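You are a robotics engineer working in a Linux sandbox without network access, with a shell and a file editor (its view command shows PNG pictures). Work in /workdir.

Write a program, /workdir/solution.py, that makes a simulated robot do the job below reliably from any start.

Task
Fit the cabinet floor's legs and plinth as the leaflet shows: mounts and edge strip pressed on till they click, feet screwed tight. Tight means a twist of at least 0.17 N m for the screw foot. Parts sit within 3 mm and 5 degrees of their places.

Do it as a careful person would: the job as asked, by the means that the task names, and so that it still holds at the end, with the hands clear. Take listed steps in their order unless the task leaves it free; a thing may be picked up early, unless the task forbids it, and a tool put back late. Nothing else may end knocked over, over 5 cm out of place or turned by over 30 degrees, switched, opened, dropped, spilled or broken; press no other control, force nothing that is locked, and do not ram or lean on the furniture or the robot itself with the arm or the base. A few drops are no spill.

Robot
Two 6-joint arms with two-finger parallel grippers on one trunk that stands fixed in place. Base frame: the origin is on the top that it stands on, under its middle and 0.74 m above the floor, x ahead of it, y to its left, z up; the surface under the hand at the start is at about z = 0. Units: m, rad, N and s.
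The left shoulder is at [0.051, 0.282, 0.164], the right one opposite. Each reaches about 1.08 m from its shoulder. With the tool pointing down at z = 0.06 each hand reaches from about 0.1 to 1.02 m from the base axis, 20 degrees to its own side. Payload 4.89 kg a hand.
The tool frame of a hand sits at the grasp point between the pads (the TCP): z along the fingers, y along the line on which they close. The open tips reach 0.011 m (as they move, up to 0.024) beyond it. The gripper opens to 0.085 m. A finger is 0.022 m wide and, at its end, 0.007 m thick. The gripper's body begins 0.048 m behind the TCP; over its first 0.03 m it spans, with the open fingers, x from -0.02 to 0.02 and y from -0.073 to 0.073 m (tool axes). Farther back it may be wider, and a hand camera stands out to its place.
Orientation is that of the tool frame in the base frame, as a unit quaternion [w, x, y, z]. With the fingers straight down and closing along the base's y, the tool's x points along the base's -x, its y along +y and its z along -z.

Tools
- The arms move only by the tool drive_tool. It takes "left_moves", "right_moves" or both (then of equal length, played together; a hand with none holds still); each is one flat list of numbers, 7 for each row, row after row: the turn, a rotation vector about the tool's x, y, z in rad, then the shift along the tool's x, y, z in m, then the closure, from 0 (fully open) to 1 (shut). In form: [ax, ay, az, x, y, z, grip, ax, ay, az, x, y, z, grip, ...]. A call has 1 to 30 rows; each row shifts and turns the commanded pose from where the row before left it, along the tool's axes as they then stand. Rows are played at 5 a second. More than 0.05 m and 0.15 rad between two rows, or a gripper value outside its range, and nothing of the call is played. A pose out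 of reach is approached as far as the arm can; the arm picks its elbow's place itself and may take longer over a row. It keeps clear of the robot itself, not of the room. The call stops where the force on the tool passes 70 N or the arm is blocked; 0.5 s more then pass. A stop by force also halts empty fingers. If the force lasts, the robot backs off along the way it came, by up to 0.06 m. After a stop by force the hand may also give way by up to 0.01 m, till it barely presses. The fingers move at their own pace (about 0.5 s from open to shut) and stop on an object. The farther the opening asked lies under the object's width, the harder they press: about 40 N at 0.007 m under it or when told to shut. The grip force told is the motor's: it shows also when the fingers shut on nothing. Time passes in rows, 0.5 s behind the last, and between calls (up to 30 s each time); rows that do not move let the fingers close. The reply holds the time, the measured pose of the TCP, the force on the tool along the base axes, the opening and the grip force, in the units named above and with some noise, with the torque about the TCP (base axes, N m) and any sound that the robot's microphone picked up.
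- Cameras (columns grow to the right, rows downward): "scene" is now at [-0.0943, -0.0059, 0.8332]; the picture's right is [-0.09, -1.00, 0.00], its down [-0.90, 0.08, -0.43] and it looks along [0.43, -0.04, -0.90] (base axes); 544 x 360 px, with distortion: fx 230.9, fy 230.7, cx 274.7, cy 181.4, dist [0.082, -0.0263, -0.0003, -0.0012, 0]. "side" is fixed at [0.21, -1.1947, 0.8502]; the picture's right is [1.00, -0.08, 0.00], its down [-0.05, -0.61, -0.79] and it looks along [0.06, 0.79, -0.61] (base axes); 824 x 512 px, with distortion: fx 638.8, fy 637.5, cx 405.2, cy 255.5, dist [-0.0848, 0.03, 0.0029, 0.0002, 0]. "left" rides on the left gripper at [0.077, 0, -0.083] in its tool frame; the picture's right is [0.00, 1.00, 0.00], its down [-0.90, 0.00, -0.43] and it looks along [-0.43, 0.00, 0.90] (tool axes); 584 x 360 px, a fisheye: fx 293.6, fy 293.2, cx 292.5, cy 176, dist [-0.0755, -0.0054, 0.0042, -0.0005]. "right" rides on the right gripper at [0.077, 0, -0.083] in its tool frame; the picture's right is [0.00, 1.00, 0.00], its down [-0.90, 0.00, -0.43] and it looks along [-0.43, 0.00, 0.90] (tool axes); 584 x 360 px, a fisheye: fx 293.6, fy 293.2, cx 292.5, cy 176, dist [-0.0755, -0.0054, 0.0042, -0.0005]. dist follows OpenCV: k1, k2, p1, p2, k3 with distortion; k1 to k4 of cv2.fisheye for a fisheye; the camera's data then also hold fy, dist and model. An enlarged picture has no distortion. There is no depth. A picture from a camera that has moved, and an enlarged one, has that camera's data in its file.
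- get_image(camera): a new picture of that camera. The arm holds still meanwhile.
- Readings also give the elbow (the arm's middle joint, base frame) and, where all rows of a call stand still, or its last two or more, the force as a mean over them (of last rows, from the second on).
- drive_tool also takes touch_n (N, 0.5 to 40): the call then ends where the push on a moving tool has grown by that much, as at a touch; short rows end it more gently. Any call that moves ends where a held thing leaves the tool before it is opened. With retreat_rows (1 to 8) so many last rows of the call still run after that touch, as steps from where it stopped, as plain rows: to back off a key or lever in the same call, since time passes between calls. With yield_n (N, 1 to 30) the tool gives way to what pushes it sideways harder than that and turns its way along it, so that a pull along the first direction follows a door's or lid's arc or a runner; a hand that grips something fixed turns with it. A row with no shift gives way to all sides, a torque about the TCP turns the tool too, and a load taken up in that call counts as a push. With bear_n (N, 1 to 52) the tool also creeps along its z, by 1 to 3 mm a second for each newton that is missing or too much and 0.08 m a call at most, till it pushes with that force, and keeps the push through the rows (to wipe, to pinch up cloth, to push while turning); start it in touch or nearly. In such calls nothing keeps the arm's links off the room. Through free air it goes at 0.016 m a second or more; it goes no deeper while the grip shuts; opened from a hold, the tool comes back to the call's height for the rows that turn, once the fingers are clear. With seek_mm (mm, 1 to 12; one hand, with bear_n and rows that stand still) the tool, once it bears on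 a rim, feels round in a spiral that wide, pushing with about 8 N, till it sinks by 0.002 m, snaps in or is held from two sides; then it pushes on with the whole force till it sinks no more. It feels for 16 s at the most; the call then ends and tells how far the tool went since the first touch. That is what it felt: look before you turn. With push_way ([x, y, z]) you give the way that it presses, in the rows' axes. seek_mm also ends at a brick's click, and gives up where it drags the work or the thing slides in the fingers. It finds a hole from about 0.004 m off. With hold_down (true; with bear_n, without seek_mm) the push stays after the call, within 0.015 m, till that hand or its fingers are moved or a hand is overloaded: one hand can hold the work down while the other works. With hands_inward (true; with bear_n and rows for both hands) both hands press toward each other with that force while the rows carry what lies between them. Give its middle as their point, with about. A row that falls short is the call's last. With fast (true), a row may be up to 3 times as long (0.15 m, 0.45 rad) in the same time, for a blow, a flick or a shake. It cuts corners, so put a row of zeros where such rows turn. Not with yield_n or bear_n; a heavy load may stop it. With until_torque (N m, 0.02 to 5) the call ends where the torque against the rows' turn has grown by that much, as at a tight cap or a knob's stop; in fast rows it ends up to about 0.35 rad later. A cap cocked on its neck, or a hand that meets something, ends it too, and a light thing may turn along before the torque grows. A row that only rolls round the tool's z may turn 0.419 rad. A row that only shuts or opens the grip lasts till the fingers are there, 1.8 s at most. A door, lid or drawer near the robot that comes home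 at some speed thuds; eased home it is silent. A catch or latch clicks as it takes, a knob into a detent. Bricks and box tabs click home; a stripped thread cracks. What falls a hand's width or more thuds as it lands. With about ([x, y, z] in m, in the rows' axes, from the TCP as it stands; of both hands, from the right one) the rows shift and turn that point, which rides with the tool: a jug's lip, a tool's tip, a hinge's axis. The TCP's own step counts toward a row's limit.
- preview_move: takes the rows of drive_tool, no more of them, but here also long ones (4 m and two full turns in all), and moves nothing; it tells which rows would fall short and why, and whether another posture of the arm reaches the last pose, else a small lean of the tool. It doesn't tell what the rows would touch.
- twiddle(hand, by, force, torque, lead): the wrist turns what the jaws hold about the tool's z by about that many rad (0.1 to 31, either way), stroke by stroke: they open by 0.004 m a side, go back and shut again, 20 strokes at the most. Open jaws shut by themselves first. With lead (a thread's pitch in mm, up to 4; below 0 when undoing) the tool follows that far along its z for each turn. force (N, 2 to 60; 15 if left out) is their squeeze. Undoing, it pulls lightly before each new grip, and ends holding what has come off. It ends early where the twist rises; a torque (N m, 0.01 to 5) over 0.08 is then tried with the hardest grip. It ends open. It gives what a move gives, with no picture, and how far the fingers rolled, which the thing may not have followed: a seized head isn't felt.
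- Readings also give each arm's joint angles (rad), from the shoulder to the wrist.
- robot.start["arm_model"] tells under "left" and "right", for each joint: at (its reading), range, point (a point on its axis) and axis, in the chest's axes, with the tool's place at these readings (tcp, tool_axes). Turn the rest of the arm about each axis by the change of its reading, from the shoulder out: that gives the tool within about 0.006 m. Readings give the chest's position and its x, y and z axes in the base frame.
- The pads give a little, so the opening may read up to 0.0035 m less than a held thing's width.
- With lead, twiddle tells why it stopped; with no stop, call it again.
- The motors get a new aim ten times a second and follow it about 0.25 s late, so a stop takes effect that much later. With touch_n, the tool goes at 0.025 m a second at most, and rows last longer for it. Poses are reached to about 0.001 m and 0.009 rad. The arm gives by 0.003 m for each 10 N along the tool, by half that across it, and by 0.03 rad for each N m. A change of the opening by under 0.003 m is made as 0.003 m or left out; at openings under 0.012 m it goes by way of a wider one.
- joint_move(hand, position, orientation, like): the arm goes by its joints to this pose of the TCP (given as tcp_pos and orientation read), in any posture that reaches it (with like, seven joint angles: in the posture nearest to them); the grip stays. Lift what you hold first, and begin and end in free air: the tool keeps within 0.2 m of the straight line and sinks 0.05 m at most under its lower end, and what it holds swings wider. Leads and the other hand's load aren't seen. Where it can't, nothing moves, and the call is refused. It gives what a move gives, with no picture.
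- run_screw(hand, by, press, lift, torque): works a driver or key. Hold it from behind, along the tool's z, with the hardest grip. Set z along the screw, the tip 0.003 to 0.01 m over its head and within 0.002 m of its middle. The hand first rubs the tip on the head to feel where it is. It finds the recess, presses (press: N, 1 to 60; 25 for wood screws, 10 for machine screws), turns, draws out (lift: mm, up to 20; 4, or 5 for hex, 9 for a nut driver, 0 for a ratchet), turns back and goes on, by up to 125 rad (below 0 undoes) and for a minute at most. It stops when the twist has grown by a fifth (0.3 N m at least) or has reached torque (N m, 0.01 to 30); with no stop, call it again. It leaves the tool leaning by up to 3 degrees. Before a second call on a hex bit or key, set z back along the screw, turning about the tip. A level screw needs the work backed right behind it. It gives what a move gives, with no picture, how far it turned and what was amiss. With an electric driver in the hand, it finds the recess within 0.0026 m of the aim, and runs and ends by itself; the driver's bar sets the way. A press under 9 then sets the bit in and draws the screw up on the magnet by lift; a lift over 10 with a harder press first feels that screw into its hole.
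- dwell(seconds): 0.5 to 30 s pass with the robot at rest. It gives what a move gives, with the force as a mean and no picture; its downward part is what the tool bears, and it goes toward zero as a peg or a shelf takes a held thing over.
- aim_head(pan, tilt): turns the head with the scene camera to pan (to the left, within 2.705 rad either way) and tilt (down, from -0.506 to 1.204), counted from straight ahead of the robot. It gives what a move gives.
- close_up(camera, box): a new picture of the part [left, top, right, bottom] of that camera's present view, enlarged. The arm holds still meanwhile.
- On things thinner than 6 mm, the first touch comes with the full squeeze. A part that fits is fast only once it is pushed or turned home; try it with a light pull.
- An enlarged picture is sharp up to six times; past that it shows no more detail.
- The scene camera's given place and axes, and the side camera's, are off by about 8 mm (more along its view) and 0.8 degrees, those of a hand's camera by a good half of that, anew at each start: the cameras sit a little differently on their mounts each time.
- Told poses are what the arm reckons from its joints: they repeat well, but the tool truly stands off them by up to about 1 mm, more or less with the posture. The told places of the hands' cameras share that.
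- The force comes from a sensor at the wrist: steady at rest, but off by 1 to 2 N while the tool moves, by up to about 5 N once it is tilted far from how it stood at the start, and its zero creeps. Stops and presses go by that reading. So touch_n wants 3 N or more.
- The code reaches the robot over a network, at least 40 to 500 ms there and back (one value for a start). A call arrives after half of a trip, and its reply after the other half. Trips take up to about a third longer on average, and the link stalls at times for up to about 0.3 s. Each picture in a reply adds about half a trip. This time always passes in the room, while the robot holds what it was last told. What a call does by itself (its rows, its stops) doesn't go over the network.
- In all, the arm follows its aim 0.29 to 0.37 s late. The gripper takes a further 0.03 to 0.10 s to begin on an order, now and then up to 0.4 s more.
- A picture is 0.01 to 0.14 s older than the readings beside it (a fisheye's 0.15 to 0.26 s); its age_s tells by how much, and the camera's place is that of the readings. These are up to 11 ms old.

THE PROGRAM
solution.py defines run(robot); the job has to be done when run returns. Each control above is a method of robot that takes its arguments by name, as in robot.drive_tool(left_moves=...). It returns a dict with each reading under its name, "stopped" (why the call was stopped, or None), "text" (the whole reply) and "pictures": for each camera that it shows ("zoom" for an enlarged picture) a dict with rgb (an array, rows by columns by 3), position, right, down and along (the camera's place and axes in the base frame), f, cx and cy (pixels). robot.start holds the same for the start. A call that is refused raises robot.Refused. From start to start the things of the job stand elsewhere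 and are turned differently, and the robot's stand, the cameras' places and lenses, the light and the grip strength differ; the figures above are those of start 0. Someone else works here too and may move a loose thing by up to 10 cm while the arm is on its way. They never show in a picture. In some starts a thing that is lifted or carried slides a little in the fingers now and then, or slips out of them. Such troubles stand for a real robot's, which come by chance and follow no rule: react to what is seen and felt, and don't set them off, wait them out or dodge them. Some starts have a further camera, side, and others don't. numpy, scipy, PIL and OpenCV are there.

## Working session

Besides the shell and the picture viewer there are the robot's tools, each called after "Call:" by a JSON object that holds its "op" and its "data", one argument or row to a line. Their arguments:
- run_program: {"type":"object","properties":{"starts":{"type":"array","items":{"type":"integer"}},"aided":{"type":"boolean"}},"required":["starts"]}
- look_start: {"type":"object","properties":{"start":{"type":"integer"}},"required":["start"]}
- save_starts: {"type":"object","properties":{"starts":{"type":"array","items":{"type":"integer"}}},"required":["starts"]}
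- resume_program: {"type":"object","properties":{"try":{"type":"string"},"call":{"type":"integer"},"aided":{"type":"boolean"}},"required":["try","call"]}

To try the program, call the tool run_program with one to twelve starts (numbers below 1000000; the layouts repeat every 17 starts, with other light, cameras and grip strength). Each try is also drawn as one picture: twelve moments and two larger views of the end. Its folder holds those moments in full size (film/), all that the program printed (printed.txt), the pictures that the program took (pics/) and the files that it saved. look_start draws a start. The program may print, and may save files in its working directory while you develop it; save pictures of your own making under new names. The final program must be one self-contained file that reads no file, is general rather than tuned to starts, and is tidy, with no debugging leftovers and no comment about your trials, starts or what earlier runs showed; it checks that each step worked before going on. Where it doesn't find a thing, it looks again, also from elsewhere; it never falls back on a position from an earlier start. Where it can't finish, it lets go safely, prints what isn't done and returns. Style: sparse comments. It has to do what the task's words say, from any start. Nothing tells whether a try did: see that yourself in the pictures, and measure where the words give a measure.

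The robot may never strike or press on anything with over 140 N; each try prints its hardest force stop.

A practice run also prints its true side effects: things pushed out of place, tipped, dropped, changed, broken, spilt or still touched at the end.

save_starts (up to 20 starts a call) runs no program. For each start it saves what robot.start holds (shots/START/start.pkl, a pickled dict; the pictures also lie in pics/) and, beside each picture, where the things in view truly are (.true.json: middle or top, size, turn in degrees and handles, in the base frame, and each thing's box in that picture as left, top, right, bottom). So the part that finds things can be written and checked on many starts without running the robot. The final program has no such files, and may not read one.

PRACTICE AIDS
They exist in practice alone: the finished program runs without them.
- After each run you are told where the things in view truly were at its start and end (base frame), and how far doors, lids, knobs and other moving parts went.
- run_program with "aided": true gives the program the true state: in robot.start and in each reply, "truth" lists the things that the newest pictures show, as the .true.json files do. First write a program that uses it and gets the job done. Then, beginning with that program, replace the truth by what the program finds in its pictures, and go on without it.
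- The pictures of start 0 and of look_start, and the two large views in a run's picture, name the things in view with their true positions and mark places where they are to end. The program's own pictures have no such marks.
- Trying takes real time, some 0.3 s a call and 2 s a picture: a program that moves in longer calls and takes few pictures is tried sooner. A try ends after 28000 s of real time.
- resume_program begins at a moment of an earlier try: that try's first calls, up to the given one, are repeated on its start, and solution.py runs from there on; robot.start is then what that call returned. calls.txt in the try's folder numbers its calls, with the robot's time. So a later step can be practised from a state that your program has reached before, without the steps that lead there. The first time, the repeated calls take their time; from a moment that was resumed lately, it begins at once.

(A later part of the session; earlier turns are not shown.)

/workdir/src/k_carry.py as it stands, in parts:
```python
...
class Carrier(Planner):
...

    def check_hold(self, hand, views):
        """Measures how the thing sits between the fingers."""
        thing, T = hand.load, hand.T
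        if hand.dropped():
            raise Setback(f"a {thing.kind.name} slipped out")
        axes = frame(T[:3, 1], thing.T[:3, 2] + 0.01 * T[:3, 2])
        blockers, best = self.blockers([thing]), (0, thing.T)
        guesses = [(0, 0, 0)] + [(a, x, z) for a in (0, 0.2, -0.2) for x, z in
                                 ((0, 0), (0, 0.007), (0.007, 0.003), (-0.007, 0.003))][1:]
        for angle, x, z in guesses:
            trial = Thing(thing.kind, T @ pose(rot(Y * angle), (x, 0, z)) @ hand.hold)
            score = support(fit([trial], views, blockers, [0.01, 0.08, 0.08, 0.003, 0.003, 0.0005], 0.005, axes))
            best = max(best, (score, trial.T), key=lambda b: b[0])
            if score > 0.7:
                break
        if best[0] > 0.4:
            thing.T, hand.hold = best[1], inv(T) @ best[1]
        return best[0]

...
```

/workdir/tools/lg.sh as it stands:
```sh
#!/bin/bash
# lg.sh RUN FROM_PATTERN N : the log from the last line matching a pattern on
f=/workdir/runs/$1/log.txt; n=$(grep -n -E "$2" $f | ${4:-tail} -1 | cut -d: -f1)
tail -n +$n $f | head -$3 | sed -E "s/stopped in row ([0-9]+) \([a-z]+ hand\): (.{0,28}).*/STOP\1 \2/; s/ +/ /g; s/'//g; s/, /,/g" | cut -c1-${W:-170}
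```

```bash
cd /workdir && for s in 0 5 8 13; do echo == $s; W=128 tools/lg.sh 021_start$s "fill.*clip True" 900 | awk '/plan .* board/{exit} /check_hold/{c=$0} /touch_n: 4/{print c} /touch_n: 4|HEARD|fill/{print}' | grep -v thud | sed -E 's/^ [0-9]+ //; s/ T \[[^]]*\]//; s/gap [0-9.]+ //; s/STOP.*//; s/hold \(.*//; s/check_hold/ch/'| head -19; done
```

```text
== 0
#343 fill ======== clip True home 4 
#368 ch 0.80 err (0.2,0.8,-0.6) yaw 0.0 tilt 0.4/1 
#370 r {touch_n: 4} 5 p (385.7,-14.6,125.6) F [0.1,-0.1,2.4] q5 -0.632 HEARD pop 
#394 fill ======== foot True home 3 [2.8s]
#409 ch 0.82 err (0.3,0.2,-0.6) yaw 0.0 tilt 0.4/1 
#411 r {touch_n: 4} 5 p (373.2,-118.1,123.7) F [0.6,-0.1,0.6] q5 0.461 
#414 r {} 1 p (372.5,-117.4,122.1) F [0.7,-0.3,-0.5] q5 2.965 HEARD snap 
#418 r {} 1 p (372.9,-118.0,116.1) F [0.3,-0.1,-0.2] q5 2.965 HEARD snap 
#422 r {} 1 p (373.1,-118.1,111.0) F [0.6,-0.1,-0.4] q5 2.96 HEARD snap 
#433 fill ======== foot True home 2 [2.8s]
#467 ch 0.76 err (0.8,0.6,-1.0) yaw 0.0 tilt 0.8/1 
#469 l {touch_n: 4} 5 p (179.1,11.9,128.0) F [0.5,-0.5,2.2] q5 -1.065 HEARD pop 
#497 fill ======== foot True home 1 [2.2s]
#522 ch 0.86 err (-0.3,0.3,-0.5) yaw 0.0 tilt 0.8/1 
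#524 r {touch_n: 4} 5 p (162.8,-90.1,123.6) F [-0.5,-1.4,0.1] q5 1.941 
#541 r {} 1 p (164.8,-91.4,119.3) F [0.5,-0.3,-0.2] q5 2.962 HEARD snap 
#562 fill ======== foot True home 1 
== 5
#336 fill ======== clip True home 4 
#351 ch 0.77 err (1.4,0.7,-0.6) yaw 0.0 tilt 0.4/0 
#353 l {touch_n: 4} 5 p (381.3,-55.4,123.9) F [0.0,-0.2,2.6] q5 0.433 HEARD pop 
#354 l {} 1 p (381.1,-55.2,122.5) F [0.0,-0.7,0.3] q5 0.433 HEARD snap 
#395 fill ======== foot True home 4 [3.6s]
#434 ch 0.78 err (0.7,0.5,-0.5) yaw 0.0 tilt 0.7/1 
#436 l {touch_n: 4} 5 p (279.3,-54.2,124.4) F [0.5,-0.8,1.0] q5 1.923 HEARD pop 
#439 l {} 1 p (278.2,-54.6,121.4) F [0.0,-0.7,0.3] q5 -2.971 HEARD snap 
#447 l {} 1 p (279.1,-54.2,110.7) F [0.0,-0.4,0.1] q5 -2.967 HEARD snap 
#457 l {} 1 p (278.4,-53.3,110.5) F [0.1,-0.5,0.1] q5 0.942 HEARD snap 
#459 fill ======== foot True home 4 [2.5s]
#489 ch 0.82 err (-0.3,0.8,-0.2) yaw 0.0 tilt 1.0/1 
#491 r {touch_n: 4} 5 p (382.3,155.1,123.3) F [-0.4,0.4,0.7] q5 1.573 HEARD pop 
#494 r {} 1 p (380.9,155.1,122.4) F [-0.4,0.8,0.8] q5 2.967 HEARD snap 
#515 fill ======== foot True home 3 
#588 ch 0.73 err (0.4,1.4,-1.4) yaw 0.0 tilt 0.4/0 
#590 l {touch_n: 4} 5 p (280.2,151.0,120.4) F [0.2,-1.5,0.0] q5 -0.75 HEARD pop 
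#591 l {} 1 p (280.2,151.0,120.3) F [0.0,-1.4,-0.5] q5 -0.75 HEARD snap 
#632 fill ======== foot True home 2 [2.9s]
== 8
#354 fill ======== clip True home 4 
#378 ch 0.77 err (0.2,-0.1,-0.9) yaw 0.0 tilt 0.4/1 
#380 l {touch_n: 4} 5 p (381.3,55.8,123.8) F [-1.0,0.0,0.9] q5 -0.935 HEARD pop 
#383 l {} 1 p (380.6,55.1,122.7) F [-0.4,-0.4,0.1] q5 -2.972 HEARD snap 
#408 fill ======== foot True home 4 [3.0s]
#454 ch 0.74 err (0.0,-0.4,0.3) yaw 0.0 tilt 1.4/0 
#456 l {touch_n: 4} 5 p (273.8,55.0,125.0) F [-0.7,-0.4,0.7] q5 -1.766 HEARD pop 
#457 l {} 1 p (273.8,55.0,125.0) F [-0.8,-0.2,-0.1] q5 -1.766 HEARD snap 
#497 fill ======== foot True home 4 [3.8s]
#533 ch 0.84 err (-0.2,-0.3,-0.0) yaw 0.0 tilt 0.8/0 
#535 r {touch_n: 4} 5 p (380.9,-152.1,125.4) F [0.1,0.5,1.5] q5 -2.023 HEARD pop 
#536 r {} 1 p (380.9,-152.1,125.3) F [-0.1,0.6,1.0] q5 -2.023 HEARD snap 
#569 fill ======== foot True home 4 [2.3s]
#603 ch 0.70 err (-0.3,-0.7,0.2) yaw 0.0 tilt 0.3/0 
#605 r {touch_n: 4} 5 p (276.3,-150.3,121.1) F [0.2,-0.5,1.4] q5 -0.983 HEARD pop 
#606 r {} 1 p (276.3,-150.3,121.1) F [-0.4,-0.8,0.6] q5 -0.983 HEARD snap 
#648 fill ======== foot True home 4 [2.3s]
== 13
#411 fill ======== clip True home 4 
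#475 ch 0.83 err (-0.2,1.2,-0.3) yaw 0.0 tilt 0.1/0 
#477 r {touch_n: 4} 5 p (366.0,37.9,122.3) F [-2.1,-1.6,-0.4] q5 -0.607 
#493 r {} 1 p (367.2,38.5,120.5) F [-0.6,0.3,-0.3] q5 2.962 HEARD snap 
#515 fill ======== foot True home 4 [5.5s]
#555 ch 0.78 err (0.6,0.7,-1.3) yaw 0.0 tilt 0.1/2 
#557 l {touch_n: 4} 5 p (362.6,-66.3,127.1) F [-2.5,-1.1,0.7] q5 -1.562 HEARD pop 
#606 fill ======== foot True home 3 [2.4s]
#619 ch 0.79 err (1.2,1.8,0.6) yaw 0.0 tilt 72.3/73 
#621 l {touch_n: 4} 12 p (544.9,8.7,30.3) F [2.6,2.3,1.5] q5 1.105 
#648 ch 0.72 err (0.2,0.7,-2.1) yaw 0.0 tilt 0.5/0 
#650 l {touch_n: 4} 5 p (161.1,43.1,124.1) F [3.3,2.6,0.0] q5 1.059 HEARD pop 
#651 l {} 1 p (161.1,43.1,124.0) F [3.1,2.7,0.1] q5 1.059 HEARD snap 
#688 fill ======== foot True home 3 [2.6s]
#951 fill ======== foot False home 3 [395.4s]
```

```bash
cd /workdir && wc -l src/*.py
```

```text
   93 src/a_geom.py
   77 src/b_solid.py
  189 src/c_arm.py
   84 src/d_kit.py
   97 src/e_view.py
   92 src/f_fit.py
  175 src/g_find.py
  242 src/h_robot.py
  130 src/i_survey.py
  161 src/j_plan.py
  140 src/k_carry.py
  263 src/l_job.py
 1743 total
```

```bash
cd /workdir && cat src/l_job.py
```

```text
# ---------------------------------------------------------------- the job

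TIGHT = 0.22
SLIDE = np.array([0.003, 0.003, 0.05, 0.005, 0.005, 0.0008])


class Slot:
    """A part's place in the panel's frame; entry is how far above it the part first meets its mate."""

    def __init__(self, kind, place, entry, spins):
        self.kind, self.entry, self.part, self.turned, self.done = kind, entry, None, 0.0, False
        self.places = [shift(*place) @ spin(2 * math.pi * k / spins) for k in range(spins)]
        self.place = self.places[0]


class Job(Carrier):
    def __init__(self, robot):
        super().__init__(robot)
        self.steps = [[Slot(MOUNT, (x, y, 0), 0.011, 2) for x, y in SEATS],
                      [Slot(CLIP, (x, y, 0.0045), 0.0455, 1) for x, y in SEATS[:2]],
                      [Slot(FOOT, (x, y, 0.034), 0.016, 24) for x, y in SEATS],
                      [Slot(BOARD, (0, -0.0902, 0.008), 0.0265, 2)],
                      [Slot(STRIP, (0, -0.0902, 0.0735), 0.0125, 2)]]
        self.slots = [slot for step in self.steps for slot in step]

    def assembly(self):
        return [self.panel] + [slot.part for slot in self.slots if slot.part]

    def loose(self, kind):
        return [t for t in self.of(kind) if t not in self.assembly()]

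    def arrange(self):
        for slot in self.slots:
            if slot.part:
                slot.part.T = self.panel.T @ slot.place

    def track(self, views):
        """Follows the panel, which slides a little whenever it is worked on."""
        body, before = [t for t in self.assembly() if t.kind in (PANEL, MOUNT, FOOT)], self.panel.T
        for reach in 0.005, 0.015:
            score = support(fit(body, views, self.blockers(body), SLIDE, reach))
            if score < 0.6:
                self.panel.T = before
            self.arrange()
            if score >= 0.6:
                return score
        raise Setback("the panel is not where it was")

    def line_up(self, hand, slot, target):
        """Brings the held part to just above its place, correcting by eye."""
        slot.place = min(slot.places, key=lambda place: apart(self.panel.T @ place, target)[1])
        goal = lambda height: self.panel.T @ shift(z=height) @ slot.place @ inv(hand.hold)
        self.go(hand, goal(slot.entry + 0.06), [goal(0)])
        hand.exit = hand.T
        hand.feel(goal(slot.entry + 0.025), 6, 0.005)
        watchers = self.watch(hand)
        for _ in range(4):
            views = [h.picture() for h in watchers]
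            self.track(views)
            self.check_hold(hand, views)
            T = goal(slot.entry + 0.007)
            if np.isnan(hand.solve(goal(0))[0, 0]) or not self.fits(hand, T, []):
                raise Setback(f"the {slot.kind.name} has shifted too far in the fingers")
            dist, angle = apart(hand.T, T)
            hand.move(T, 0.01)
            if dist < 0.0015 and angle < 0.03:
                break
        hand.zero()

    def height(self, hand, slot):
        """How far the held part is above its place."""
        return (inv(self.panel.T @ slot.place) @ hand.T @ hand.hold)[2, 3]

    def lower(self, hand, slot, height, force=5):
        up = self.panel.T[:3, 2]
        hand.feel(moved(hand.T, up * (height - self.height(hand, slot))), force, 0.003)
        return self.height(hand, slot)

    def sink(self, hand, slot, height):
        """Presses lightly until the held part is down at a height or sinks no more."""
        before = self.height(hand, slot)
        for _ in range(6):
            hand.press(10, -self.panel.T[:3, 2])
            now = self.height(hand, slot)
            if now < height or now > before - 0.002:
                return now
            before = now
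        return before

    def click_in(self, hand, slot):
        self.lower(hand, slot, slot.entry - 0.004)
        home, down = self.state["home"], -self.panel.T[:3, 2]
        if self.sink(hand, slot, 0.005) > slot.entry - 0.004:
            hand.press(20, down, seek_mm=4)
        for force in 32, 42, 52:
            if self.state["home"] > home or self.height(hand, slot) > slot.entry - 0.003:
                break
            hand.press(force, down)
        return self.state["home"] > home

    def slide_on(self, hand, slot):
        if self.lower(hand, slot, -0.001) > 0.002 and self.sink(hand, slot, 0.002) > slot.entry - 0.004:
            hand.press(12, -self.panel.T[:3, 2], seek_mm=3)
        if 0.002 < self.height(hand, slot) < slot.entry - 0.004:
            self.sink(hand, slot, 0.002)
        hand.relax()
        return self.height(hand, slot) < 0.003

    def push_in(self, hand, slot):
        self.lower(hand, slot, -0.001)
        for force in 10, 25, 25, 40:
            hand.press(force, -self.panel.T[:3, 2])
            if self.height(hand, slot) < 0.001:
                break
        return self.height(hand, slot) < 0.002

    def start_thread(self, hand, slot):
        return self.lower(hand, slot, 0.009, 4) < 0.0142

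    def seat(self, hand, slot, target):
        engage = {MOUNT: self.click_in, CLIP: self.slide_on, FOOT: self.start_thread, BOARD: self.push_in,
                  STRIP: self.click_in}[slot.kind]
        for _ in range(3):
            self.line_up(hand, slot, target)
            if engage(hand, slot):
                slot.part = hand.load
                break
            hand.relax()
            hand.leave()
        else:
            raise Setback(f"a {slot.kind.name} did not go in")
        if slot.kind is FOOT:
            slot.place, grasp = shift(z=0.012) @ slot.place, inv(hand.hold)
            rolls = self.free_arc(hand, slot.part, hand.T)[:, 5]
            if (grasp[2, 2] < -0.999 and np.hypot(*grasp[:2, 3]) < 0.0012 and len(rolls) > 25
                    and np.abs(rolls - hand.q[5]).min() < 0.1):
                return
        slot.done = slot.kind is not FOOT
        self.withdraw(hand)

    def withdraw(self, hand):
        self.let_go(hand)
        self.arrange()
        self.track([hand.picture()])

    def free_arc(self, hand, foot, T):
        """Postures at the start and the end of the longest free tightening stroke about a tool pose."""
        rolls = np.linspace(hand.high[5], hand.low[5], 60)[::hand.sign]
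        levels = [np.fmax(*hand.solve([moved(T, Z * -depth) @ spin(a) for a in (0, 1)])) for depth in (0, 0.012)]
        postures = np.repeat(np.array(levels)[:, None], 60, 1)
        postures[..., 5] = rolls
        free = (hand.clearance(postures, self.solids(hand, [foot]), hand_balls(0.064)).reshape(2, -1) > 0.004).all(0)
        edges = np.flatnonzero(np.diff(np.r_[0, free, 0])).reshape(-1, 2)
        first, last = max(edges, key=lambda e: e[1] - e[0], default=(0, 0))
        return postures[0, first:last]

    def take_head(self, slot):
        """Grips a foot that stands in its mount from straight above."""
        foot, grasp = slot.part, self.grasps[FOOT][0].T[0]
        arcs = [(self.free_arc(hand, foot, foot.T @ grasp), hand) for hand in self.hands]
        arc, hand = max(arcs, key=lambda a: len(a[0]) - 2 * np.abs(a[0][:1] - a[1].q)[:, :3].sum())
        if len(arc) < 10:
            raise NoWay("there is no room to turn a foot")
        grasp = inv(foot.T) @ hand.tool(arc[2])
        hand.opening = 0.066
        self.go(hand, foot.T @ grasp @ shift(z=-0.05), [hand.tool(q) for q in arc[2:-2:8]])
        self.track([hand.picture()])
        hand.exit = hand.T
        hand.move(foot.T @ grasp @ shift(z=-0.03))
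        if hand.feel(foot.T @ grasp, 6):
            raise Setback("the fingers met something on the way to a foot")
        hand.zero()
        hand.grip(0.0516 - SQUEEZE)
        hand.load, hand.hold = foot, inv(hand.T) @ foot.T
        return hand

    def screw(self, slot):
        foot = slot.part
        hand = next((h for h in self.hands if h.load is foot), None) or self.take_head(slot)
        hand.load, hand.exit = None, moved(hand.T, Z * STAND_OFF)
        arc = self.free_arc(hand, foot, hand.T)
        self.make_room(hand, arc[::6])
        while not self.stroke(hand, slot, hand.sign * (hand.q[5] - arc[-1, 5])):
            if slot.turned > 30:
                raise Setback("a foot turns without getting tight")
            hand.grip(0.064)
            hand.roll(hand.sign * (hand.q[5] - arc[0, 5]), rest=1)
            hand.grip(0.0516 - SQUEEZE)
        slot.place, slot.done = shift(z=0.034 - slot.place[2, 3]) @ slot.place, True
        self.withdraw(hand)

    def stroke(self, hand, slot, angle):
        """Turns the gripped foot by up to an angle, slowly near the end of its thread; tells whether it is tight."""
        fast = float(np.clip(17.0 - slot.turned, 0, max(angle, 0)))
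        for part, step in (fast, 0.25), (angle - fast, 0.08):
            if part > 0.05:
                before = hand.q[5]
                stopped = hand.roll(part, step, bear_n=4, until_torque=0.16)
                slot.turned += hand.sign * (before - hand.q[5])
                if stopped and self.tighten(hand):
                    return True
        return False

    def tighten(self, hand):
        twists = []
        for _ in range(6):
            hand.roll(0.04, 0.02, 2, bear_n=12)
            twists.append(hand.twist())
            if len(twists) > 2 and np.mean(twists[-3:]) > TIGHT:
                return True
        return False

    def advance(self, slot):
        """Makes one move toward filling a slot."""
        if not slot.part:
            if not self.loose(slot.kind):
                self.search(slot.kind, self.last_seen.get(slot.kind, self.panel.centre()))
            if not self.loose(slot.kind):
                raise Setback(f"a {slot.kind.name} was not found")
            move = self.plan(self.loose(slot.kind), [self.panel.T @ place for place in slot.places], slot.entry + 0.06)
            if self.take(move):
                if move.final:
                    self.seat(move.hand, slot, move.target)
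                else:
                    self.set_down(move.hand, move.target)
        if slot.part and not slot.done:
            self.screw(slot)

    def fill(self, slot):
        for _ in range(10):
            if slot.done:
                break
            try:
                self.recover()
                self.advance(slot)
            except Setback as setback:
                print(f"Setback: {setback}")
        return slot.done

    def work(self):
        self.survey()
        for step in self.steps:
            away = lambda slot: min(np.linalg.norm((self.panel.T @ slot.place)[:3, 3] - h.shoulder) for h in self.hands)
            if not all(self.fill(slot) for slot in sorted(step, key=away, reverse=True)):
                return

    def finish(self):
        self.recover()
        for hand in self.hands:
            self.make_room(hand.other, [hand.other.q], False)


def run(robot):
    job = Job(robot)
    for part in job.work, job.finish:
        try:
            part()
        except (Setback, robot.Refused) as setback:
            print(f"Stopped: {setback}")
    undone = [slot.kind.name for slot in job.slots if not slot.done]
    print("Not fitted: " + ", ".join(undone) if undone else "All parts are fitted.")
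```

```bash
cd /workdir && cat src/a_geom.py src/b_solid.py src/c_arm.py
```

```text
import math
import re

import cv2
import numpy as np
from scipy.spatial.transform import Rotation

X, Y, Z = np.eye(3)


# ---------------------------------------------------------------- geometry

def unit(v):
    v = np.asarray(v, float)
    return v / np.maximum(np.linalg.norm(v, axis=-1, keepdims=True), 1e-12)


def rot(v):
    return cv2.Rodrigues(np.asarray(v, float).reshape(3, 1))[0]


def rotvec(R):
    return Rotation.from_matrix(R).as_rotvec()


def pose(R=None, p=(0, 0, 0)):
    T = np.eye(4)
    if R is not None:
        T[:3, :3] = R
    T[:3, 3] = p
    return T


def inv(T):
    return pose(T[:3, :3].T, -T[:3, :3].T @ T[:3, 3])


def apply(T, pts):
    return np.asarray(pts, float) @ T[:3, :3].T + T[:3, 3]


def shift(x=0.0, y=0.0, z=0.0):
    return pose(None, (x, y, z))


def spin(angle):
    return pose(rot(Z * angle))


def moved(T, by):
    return pose(T[:3, :3], T[:3, 3] + by)


def flat_pose(x, y, z, yaw):
    return pose(rot(Z * yaw), (x, y, z))


def heading(angle):
    return np.array([math.cos(angle), math.sin(angle), 0.0])


def yaw_of(T):
    return math.atan2(T[1, 0], T[0, 0])


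def wrap(angle, period=2 * math.pi):
    return (angle + period / 2) % period - period / 2


def angle_between(a, b):
    return math.acos(float(np.clip(unit(a) @ unit(b), -1, 1)))


def frame(z, y):
    z = unit(z)
    y = unit(y - z * (y @ z))
    return np.column_stack([np.cross(y, z), y, z])


def apart(A, B):
    return np.linalg.norm(A[:3, 3] - B[:3, 3]), np.linalg.norm(rotvec(A[:3, :3].T @ B[:3, :3]))


def line(A, B, step=0.04, turn=0.13):
    dist, ang = apart(A, B)
    n = max(1, math.ceil(dist / step), math.ceil(ang / turn))
    w = rotvec(A[:3, :3].T @ B[:3, :3])
    return [pose(A[:3, :3] @ rot(w * k / n), A[:3, 3] + (B[:3, 3] - A[:3, 3]) * k / n) for k in range(1, n + 1)]


def ring(radius, z, n=24, centre=(0, 0)):
    a = np.arange(n) * 2 * math.pi / n
    return np.column_stack([centre[0] + radius * np.cos(a), centre[1] + radius * np.sin(a), np.full(n, z)])


# ---------------------------------------------------------------- solids

class Solid:
    """A box with rounded upright edges; a cylinder and a capsule are special cases."""

    def __init__(self, T, half, corner=0.0, grow=0.0, bevel=(0.0, 0.0)):
        self.T, self.half, self.corner, self.grow, self.bevel = T, np.array(half, float), corner, grow, bevel
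        self.reach = np.abs(T[:3, :3]) @ self.half + grow

    def at(self, T, grow=0.0):
        return Solid(T @ self.T, self.half, self.corner, self.grow + grow, self.bevel)

    def distance(self, pts):
        d = np.abs((pts - self.T[:3, 3]) @ self.T[:3, :3]) - self.half
        x, y, z = d[..., 0] + self.corner, d[..., 1] + self.corner, d[..., 2]
        r = np.hypot(np.maximum(x, 0), np.maximum(y, 0)) + np.minimum(np.maximum(x, y), 0) - self.corner
        return np.hypot(np.maximum(r, 0), np.maximum(z, 0)) + np.minimum(np.maximum(r, z), 0) - self.grow

    def corners(self, n=32):
        a = (np.arange(n if self.corner else 4) + 0.5) * 2 * math.pi / (n if self.corner else 4)
        way = np.column_stack([np.cos(a), np.sin(a)])
        core, h = np.sign(way) * (self.half[:2] - self.corner), self.half[2]
        levels = []
        for sign, bevel in zip((-1, 1), self.bevel):
            levels += [(self.corner - bevel, sign * h)] + [(self.corner, sign * (h - bevel))] * (bevel > 0)
        return apply(self.T, np.vstack([np.column_stack([core + r * way, np.full(len(a), z)]) for r, z in levels]))

    def edges(self, spacing):
        """Points along all edges, each with the two faces' normals, the outward way and the edge's way."""
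        v = self.corners().reshape(-1, 32 if self.corner else 4, 3)
        ahead = np.roll(v, -1, 1)
        sides, cap = unit(np.cross((ahead - v)[:-1], v[1:] - v[:-1])), self.T[:3, 2] + 0 * v[:1]
        faces = np.vstack([-cap, sides, cap])
        a, b, one, other = (np.vstack(pair).reshape(-1, 3) for pair in (
            (v, v[:-1]), (ahead, v[1:]), (faces[:-1], sides), (faces[1:], np.roll(sides, 1, 1))))
        counts = np.ceil(np.linalg.norm(b - a, axis=1) / spacing).astype(int)
        share = np.concatenate([(np.arange(n) + 0.5) / n for n in counts])
        out = np.repeat(np.stack([a, one, other, one + other, b - a], 1), counts, 0)
        out[:, 0] += share[:, None] * out[:, 4]
        return out


def box(x, y, z, corner=0.0, bevel=(0.0, 0.0)):
    span = np.array([np.array([-s, s]) if np.isscalar(s) else s for s in (x, y, z)], float)
    return Solid(pose(None, span.mean(1)), np.abs(span[:, 1] - span[:, 0]) / 2, corner, bevel=bevel)


def cylinder(r, z, x=0.0, y=0.0, bevel=(0.0, 0.0)):
    return box((x - r, x + r), (y - r, y + r), z, r, bevel)


def capsule(a, b, r):
    along = np.subtract(b, a)
    R = frame(along, np.eye(3)[np.argmin(np.abs(along))])
    return Solid(pose(R, np.add(a, b) / 2), (0, 0, np.linalg.norm(along) / 2), grow=r)


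def gaps(solids, pts, radii=0.0, most=0.05):
    """Distance of each ball from the nearest solid, capped at most."""
    shape = pts.shape[:-1]
    radii = np.broadcast_to(radii, shape).ravel()
    pts = pts.reshape(-1, 3)
    out = np.full(len(pts), most)
    x, y, z = np.ascontiguousarray(pts.T)
    span, low, high = radii + most, pts.min(0), pts.max(0)
    widest = span.max()
    for s in solids:
        c, e = s.T[:3, 3], s.reach
        if (c - e - widest > high).any() or (c + e + widest < low).any():
            continue
        near = np.flatnonzero(np.abs(y - c[1]) < span + e[1])
        near = near[(np.abs(x[near] - c[0]) < span[near] + e[0]) & (np.abs(z[near] - c[2]) < span[near] + e[2])]
        if len(near):
            out[near] = np.minimum(out[near], s.distance(pts[near]) - radii[near])
    return out.reshape(shape)


# ---------------------------------------------------------------- the arms

UPPER_ARM, FOREARM, SIDE_STEP, WRIST_LINK, TOOL_LENGTH = 0.425, 0.392, 0.134, 0.1, 0.242
FULL_GAP = 0.0852
CAMERA = pose(frame([-0.4297, 0, 0.903], np.array([-0.903, 0, -0.4297])), (0.077, 0, -0.083))


def tip_reach(gap):
    return 0.011 + math.sqrt(0.0575 ** 2 - (gap / 2 - 0.0057) ** 2) - 0.044


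def hand_balls(gap):
    """Rows of x, y, z, radius and spare margin in the tool frame."""
    h, tip, swing = gap / 2, tip_reach(gap), 0.8 * (1 - gap / FULL_GAP)
    knuckle, heel = np.array([h + 0.0075, tip - 0.0445]), np.array([h + 0.0255, tip - 0.051])
    crank = np.array([0.0306, -0.0835]) + 0.0321 * heading(swing - 0.19)[:2]
    finger = [(x, h + 0.004, tip - z, 0.004, 0) for x in (-0.007, 0, 0.007) for z in np.arange(0.004, 0.036, 0.0075)]
    finger += [(x, h + y, tip - 0.001, 0.001, 0) for x in (-0.01, 0.01) for y in (0.001, 0.006)]
    finger += [(x, h + 0.008, tip - z, 0.005, 0) for x in (-0.004, 0.004) for z in (0.014, 0.024, 0.033)]
    finger += [(x, *knuckle, 0.008, 0.001) for x in (-0.0115, 0, 0.0115)]
    finger += [(x, *(knuckle + heel) / 2, 0.007, 0.001) for x in (-0.007, 0.007)]
    finger += [(x, *heel + t * (crank - heel), 0.008, 0.002) for x in (-0.007, 0.007) for t in (0, 0.33, 0.67, 1)]
    finger += [(x, *knuckle + t * ((0.0132, -0.0775) - knuckle), 0.007, 0.001) for x in (-0.0125, 0.0125)
               for t in (0.25, 0.5)]
    finger += [(0, 0.022, -0.073, 0.022, 0.002), (-0.038, 0.01, -0.087, 0.018, 0.005),
               (-0.038, 0.01, -0.103, 0.018, 0.005)]
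    body = [(0, 0, -0.07, 0.022, 0.002), (0, 0, -0.105, 0.04, 0.005), (0, 0, -0.14, 0.043, 0.005),
            (0.083, 0, -0.095, 0.022, 0.005), (0.052, 0, -0.108, 0.012, 0.005)]
    return np.vstack([finger, np.multiply(finger, (1, -1, 1, 1, 1)), body])


ROUGH_HAND = np.array([(0, 0, -0.14, 0.043), (0, 0, -0.1, 0.045), (0.083, 0, -0.095, 0.024), (-0.038, 0, -0.095, 0.026)]
                      + [(0, s * y, z, r) for s in (-1, 1)
                         for y, z, r in ((0.05, -0.08, 0.025), (0.045, -0.045, 0.03), (0.028, 0.0, 0.03))])


class Arm:
    """Kinematics in the elbow-up, wrist-out posture; q holds the six moving joints."""

    def __init__(self, side, start):
        model = start["arm_model"][side]
        self.sign = 1 if side == "left" else -1
        self.shoulder = np.add(start["chest position"], model["point"][0])
        self.low, self.high = np.delete(np.array(model["range"]), 2, 0).T + [[0.09], [-0.09]]
        self.low[2], self.low[4], self.high[4] = 0.3, 0.35, math.pi - 0.35

    def links(self, q):
        """The tool poses and, from the base outward, the links as (one end, other end, radius)."""
        q = np.atleast_2d(q)
        out = np.column_stack([np.cos(q[:, 0]), -self.sign * np.sin(q[:, 0]), np.zeros(len(q))])
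        inner = -self.sign * np.cross(Z, out)
        tipped = lambda a: np.sin(a)[:, None] * out + np.cos(a)[:, None] * Z
        pitch = q[:, 1] + q[:, 2] - q[:, 3]
        shoulder = self.shoulder + 0 * out
        elbow = shoulder + UPPER_ARM * tipped(q[:, 1])
        wrist = elbow + FOREARM * tipped(q[:, 1] + q[:, 2])
        link = tipped(pitch + math.pi / 2)
        hub = wrist + SIDE_STEP * inner + WRIST_LINK * link
        z = np.cos(q[:, 4:5]) * inner - np.sin(q[:, 4:5]) * tipped(pitch)
        x = self.sign * np.sin(q[:, 5:6]) * np.cross(z, link) - np.cos(q[:, 5:6]) * link
        T = np.tile(np.eye(4), (len(q), 1, 1))
        T[:, :3] = np.stack([x, np.cross(z, x), z, hub + TOOL_LENGTH * z], -1)
        upper, fore = 0.138 * inner, 0.007 * inner
        return T, [(shoulder + upper, shoulder + upper + 0.14 * (elbow - shoulder), 0.087),
                   (shoulder - 0.13 * Z, shoulder + 0.012 * Z, 0.072),
                   (shoulder + upper, elbow + upper, 0.052),
                   (elbow + fore, elbow + upper, 0.085),
                   (elbow + fore, wrist + fore, 0.045),
                   (wrist + fore, wrist + fore + 0.1 * (elbow - wrist), 0.068),
                   (wrist + 0.05 * inner, wrist + SIDE_STEP * inner, 0.045),
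                   (hub - 0.11 * link, hub + 0.005 * link, 0.043),
                   (hub - 0.026 * z, hub + 0.08 * z, 0.043)]

    def tool(self, q):
        return self.links(q)[0][0]

    def solve(self, T):
        """Joint angles for tool poses; NaN where they are out of reach."""
        T = np.reshape(T, (-1, 4, 4))
        x, z = T[:, :3, 0], T[:, :3, 2]
        hub = T[:, :3, 3] - TOOL_LENGTH * z - self.shoulder
        dot = lambda a, b: (a * b).sum(1)
        with np.errstate(invalid="ignore"):
            away = np.hypot(hub[:, 0], hub[:, 1])
            turn = wrap(np.arctan2(hub[:, 1], hub[:, 0]) + self.sign * np.arcsin(SIDE_STEP / away))
            out = np.column_stack([np.cos(turn), np.sin(turn), np.zeros(len(T))])
            swing = np.arccos(np.clip(dot(z, -self.sign * np.cross(Z, out)), -1, 1))
            pitch = np.arctan2(-dot(z, out), -z[:, 2])
            r, h = dot(hub, out) - WRIST_LINK * np.cos(pitch), hub[:, 2] + WRIST_LINK * np.sin(pitch)
            bend = np.arccos((r * r + h * h - UPPER_ARM ** 2 - FOREARM ** 2) / (2 * UPPER_ARM * FOREARM))
            lift = np.arctan2(r, h) - np.arctan2(FOREARM * np.sin(bend), UPPER_ARM + FOREARM * np.cos(bend))
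            link = np.cos(pitch)[:, None] * out - np.sin(pitch)[:, None] * Z
            roll = np.arctan2(self.sign * dot(x, np.cross(z, link)), -dot(x, link))
            q = np.column_stack([-self.sign * turn, lift, bend, lift + bend - pitch, swing, roll])
            q[~((q >= self.low) & (q <= self.high)).all(1) | (away < 0.16)] = np.nan
        return q

    def body(self, q, hand=True):
        T, links = self.links(q)
        solids = [capsule(a[0], b[0], r) for a, b, r in links]
        solids.append(cylinder(0.077, (0, 0.1), *self.shoulder[:2]))
        if hand:
            solids += [Solid(T[0] @ shift(*b[:3]), (0, 0, 0), grow=b[3]) for b in ROUGH_HAND]
        return solids

    def clearance(self, q, solids, balls, most=0.03):
        """Least free distance of arm and hand from the solids and from the arm itself, per posture."""
        q = np.reshape(q, (-1, 6))
        out = np.full(len(q), -1.0)
        ok = np.flatnonzero(~np.isnan(q).any(1))
        if not len(ok):
            return out
        T, links = self.links(q[ok])
        place = lambda b: b[:, :3] @ T[:, :3, :3].transpose(0, 2, 1) + T[:, None, :3, 3]
        beads = [a[:, None] + (b - a)[:, None] * np.linspace(first, 1, n)[:, None]
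                 for (a, b, _), first, n in zip(links, (0, 0, 0.3, 0, 0, 0, 0, 0, 0), (3, 0, 6, 3, 9, 2, 3, 4, 4))]
        sizes = [np.full(b.shape[1], link[2]) for b, link in zip(beads, links)]
        free = np.minimum(gaps(solids, place(balls), balls[:, 3] + balls[:, 4], most).min(1),
                          gaps(solids, np.hstack(beads[1:]), np.hstack(sizes[1:]) + 0.008, most).min(1))
        hub = T[:, :2, 3] - TOOL_LENGTH * T[:, :2, 2] - self.shoulder[:2]
        musts = [gaps(solids, beads[0], sizes[0], 0.01).min(1) - 0.003,
                 hub[:, 0] * np.cos(q[ok, 0]) - self.sign * hub[:, 1] * np.sin(q[ok, 0]) - 0.07]
        rough = balls[(balls[:, 3] > 0.0075) | (balls[:, 3] < 0.002)]
        pts, radii = np.hstack([place(rough)] + beads[5:]), np.hstack([rough[:, 3]] + sizes[5:])
        for k, (a, b, r) in enumerate(links[:6]):
            n = len(radii) if k < 3 else len(rough)
            rel, along = pts[:, :n] - a[:, None], (b - a)[:, None]
            rel -= np.clip(rel @ along.transpose(0, 2, 1) / (along * along).sum(-1, keepdims=True), 0, 1) * along
            musts.append((np.sqrt(np.einsum("ijk,ijk->ij", rel, rel)) - radii[:n]).min(1) - r - 0.006)
        out[ok] = np.minimum(free, np.where(np.min(musts, 0) > 0, most, np.min(musts, 0)))
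        return out

    def route(self, a, b, solids, balls, margin=0.02):
        """A list of postures from a to b whose straight joins are free, or None."""
        weight = np.array([1, 1, 0.8, 0.4, 0.4, 0.2])
        length = lambda p, q: np.linalg.norm((q - p) * weight, axis=-1)
        ends = np.minimum(self.clearance([a, b], solids, balls) - 0.003, margin)

        def free_part(p, q):
            way = p + (q - p) * np.linspace(0, 1, 2 + int(length(p, q) / 0.025))[1:, None]
            need = np.minimum(margin, np.minimum(ends[0] + 0.04 * length(a, way), ends[1] + 0.04 * length(b, way)))
            hit = np.flatnonzero(self.clearance(way, solids, balls) < need)
            return way[:hit[0] if len(hit) else None], not len(hit)

        if free_part(a, b)[1]:
            return [a, b]
        rng = np.random.default_rng(0)
        trees = [[(a, None)], [(b, None)]]

        def grow(tree, aim):
            node = min(tree, key=lambda n: length(n[0], aim))
            way, whole = free_part(node[0], aim)
            if whole or len(way) > 3:
                tree.append((way[-1 if whole else -2], node))
            return whole

        def branch(node):
            return [node[0]] + branch(node[1]) if node else []

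        for n in range(240):
            near = (a, b)[n % 2] + (b - a) * (0.5 - n % 2) * rng.uniform(0, 2) * (n > 5)
            aim = self.solve(moved(self.tool(near), Z * rng.uniform(0.05, 0.3)))[0]
            if n > 20 or np.isnan(aim[0]):
                aim = np.where(np.isnan(aim), near, aim) + rng.normal(size=6) * min(0.6, n / 100) / np.sqrt(weight)
            grow(trees[n % 2], np.clip(aim, self.low, self.high))
            if grow(trees[1 - n % 2], trees[n % 2][-1][0]):
                break
        else:
            return None
        path = branch(trees[0][-1])[::-1] + branch(trees[1][-1])[1:]
        for _ in range(25):
            i, j = sorted(rng.integers(0, len(path) - 1, 2))
            p, q = (path[k] + (path[k + 1] - path[k]) * t for k, t in ((i, rng.random() ** 2), (j, rng.random() ** 0.5)))
            if i < j and free_part(p, q)[1]:
                path = path[:i + 1] + [p, q] + path[j + 1:]
        return path

    def trace(self, path, step=0.047, turn=0.14):
        """Tool poses, one a row, along a list of postures."""
        fine = np.vstack([p + (q - p) * np.linspace(0, 1, 2 + int(np.abs(q - p).max() / 0.01))[1:, None]
                          for p, q in zip([path[0]] + path, path)])
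        T = self.links(fine)[0]
        moves = np.linalg.norm(np.diff(T[:, :3, 3], axis=0), axis=1) / step
        turns = np.arccos(np.clip(((T[1:, :3, :3] * T[:-1, :3, :3]).sum((1, 2)) - 1) / 2, -1, 1)) / turn
        used = np.r_[0, np.cumsum(np.max([moves, turns, np.abs(np.diff(fine, axis=0)).max(1) / 0.22], 0) + 1e-9)]
        marks = np.linspace(0, used[-1], 2 + int(used[-1]))[1:]
        return list(self.links(np.column_stack([np.interp(marks, used, c) for c in fine.T]))[0])
```

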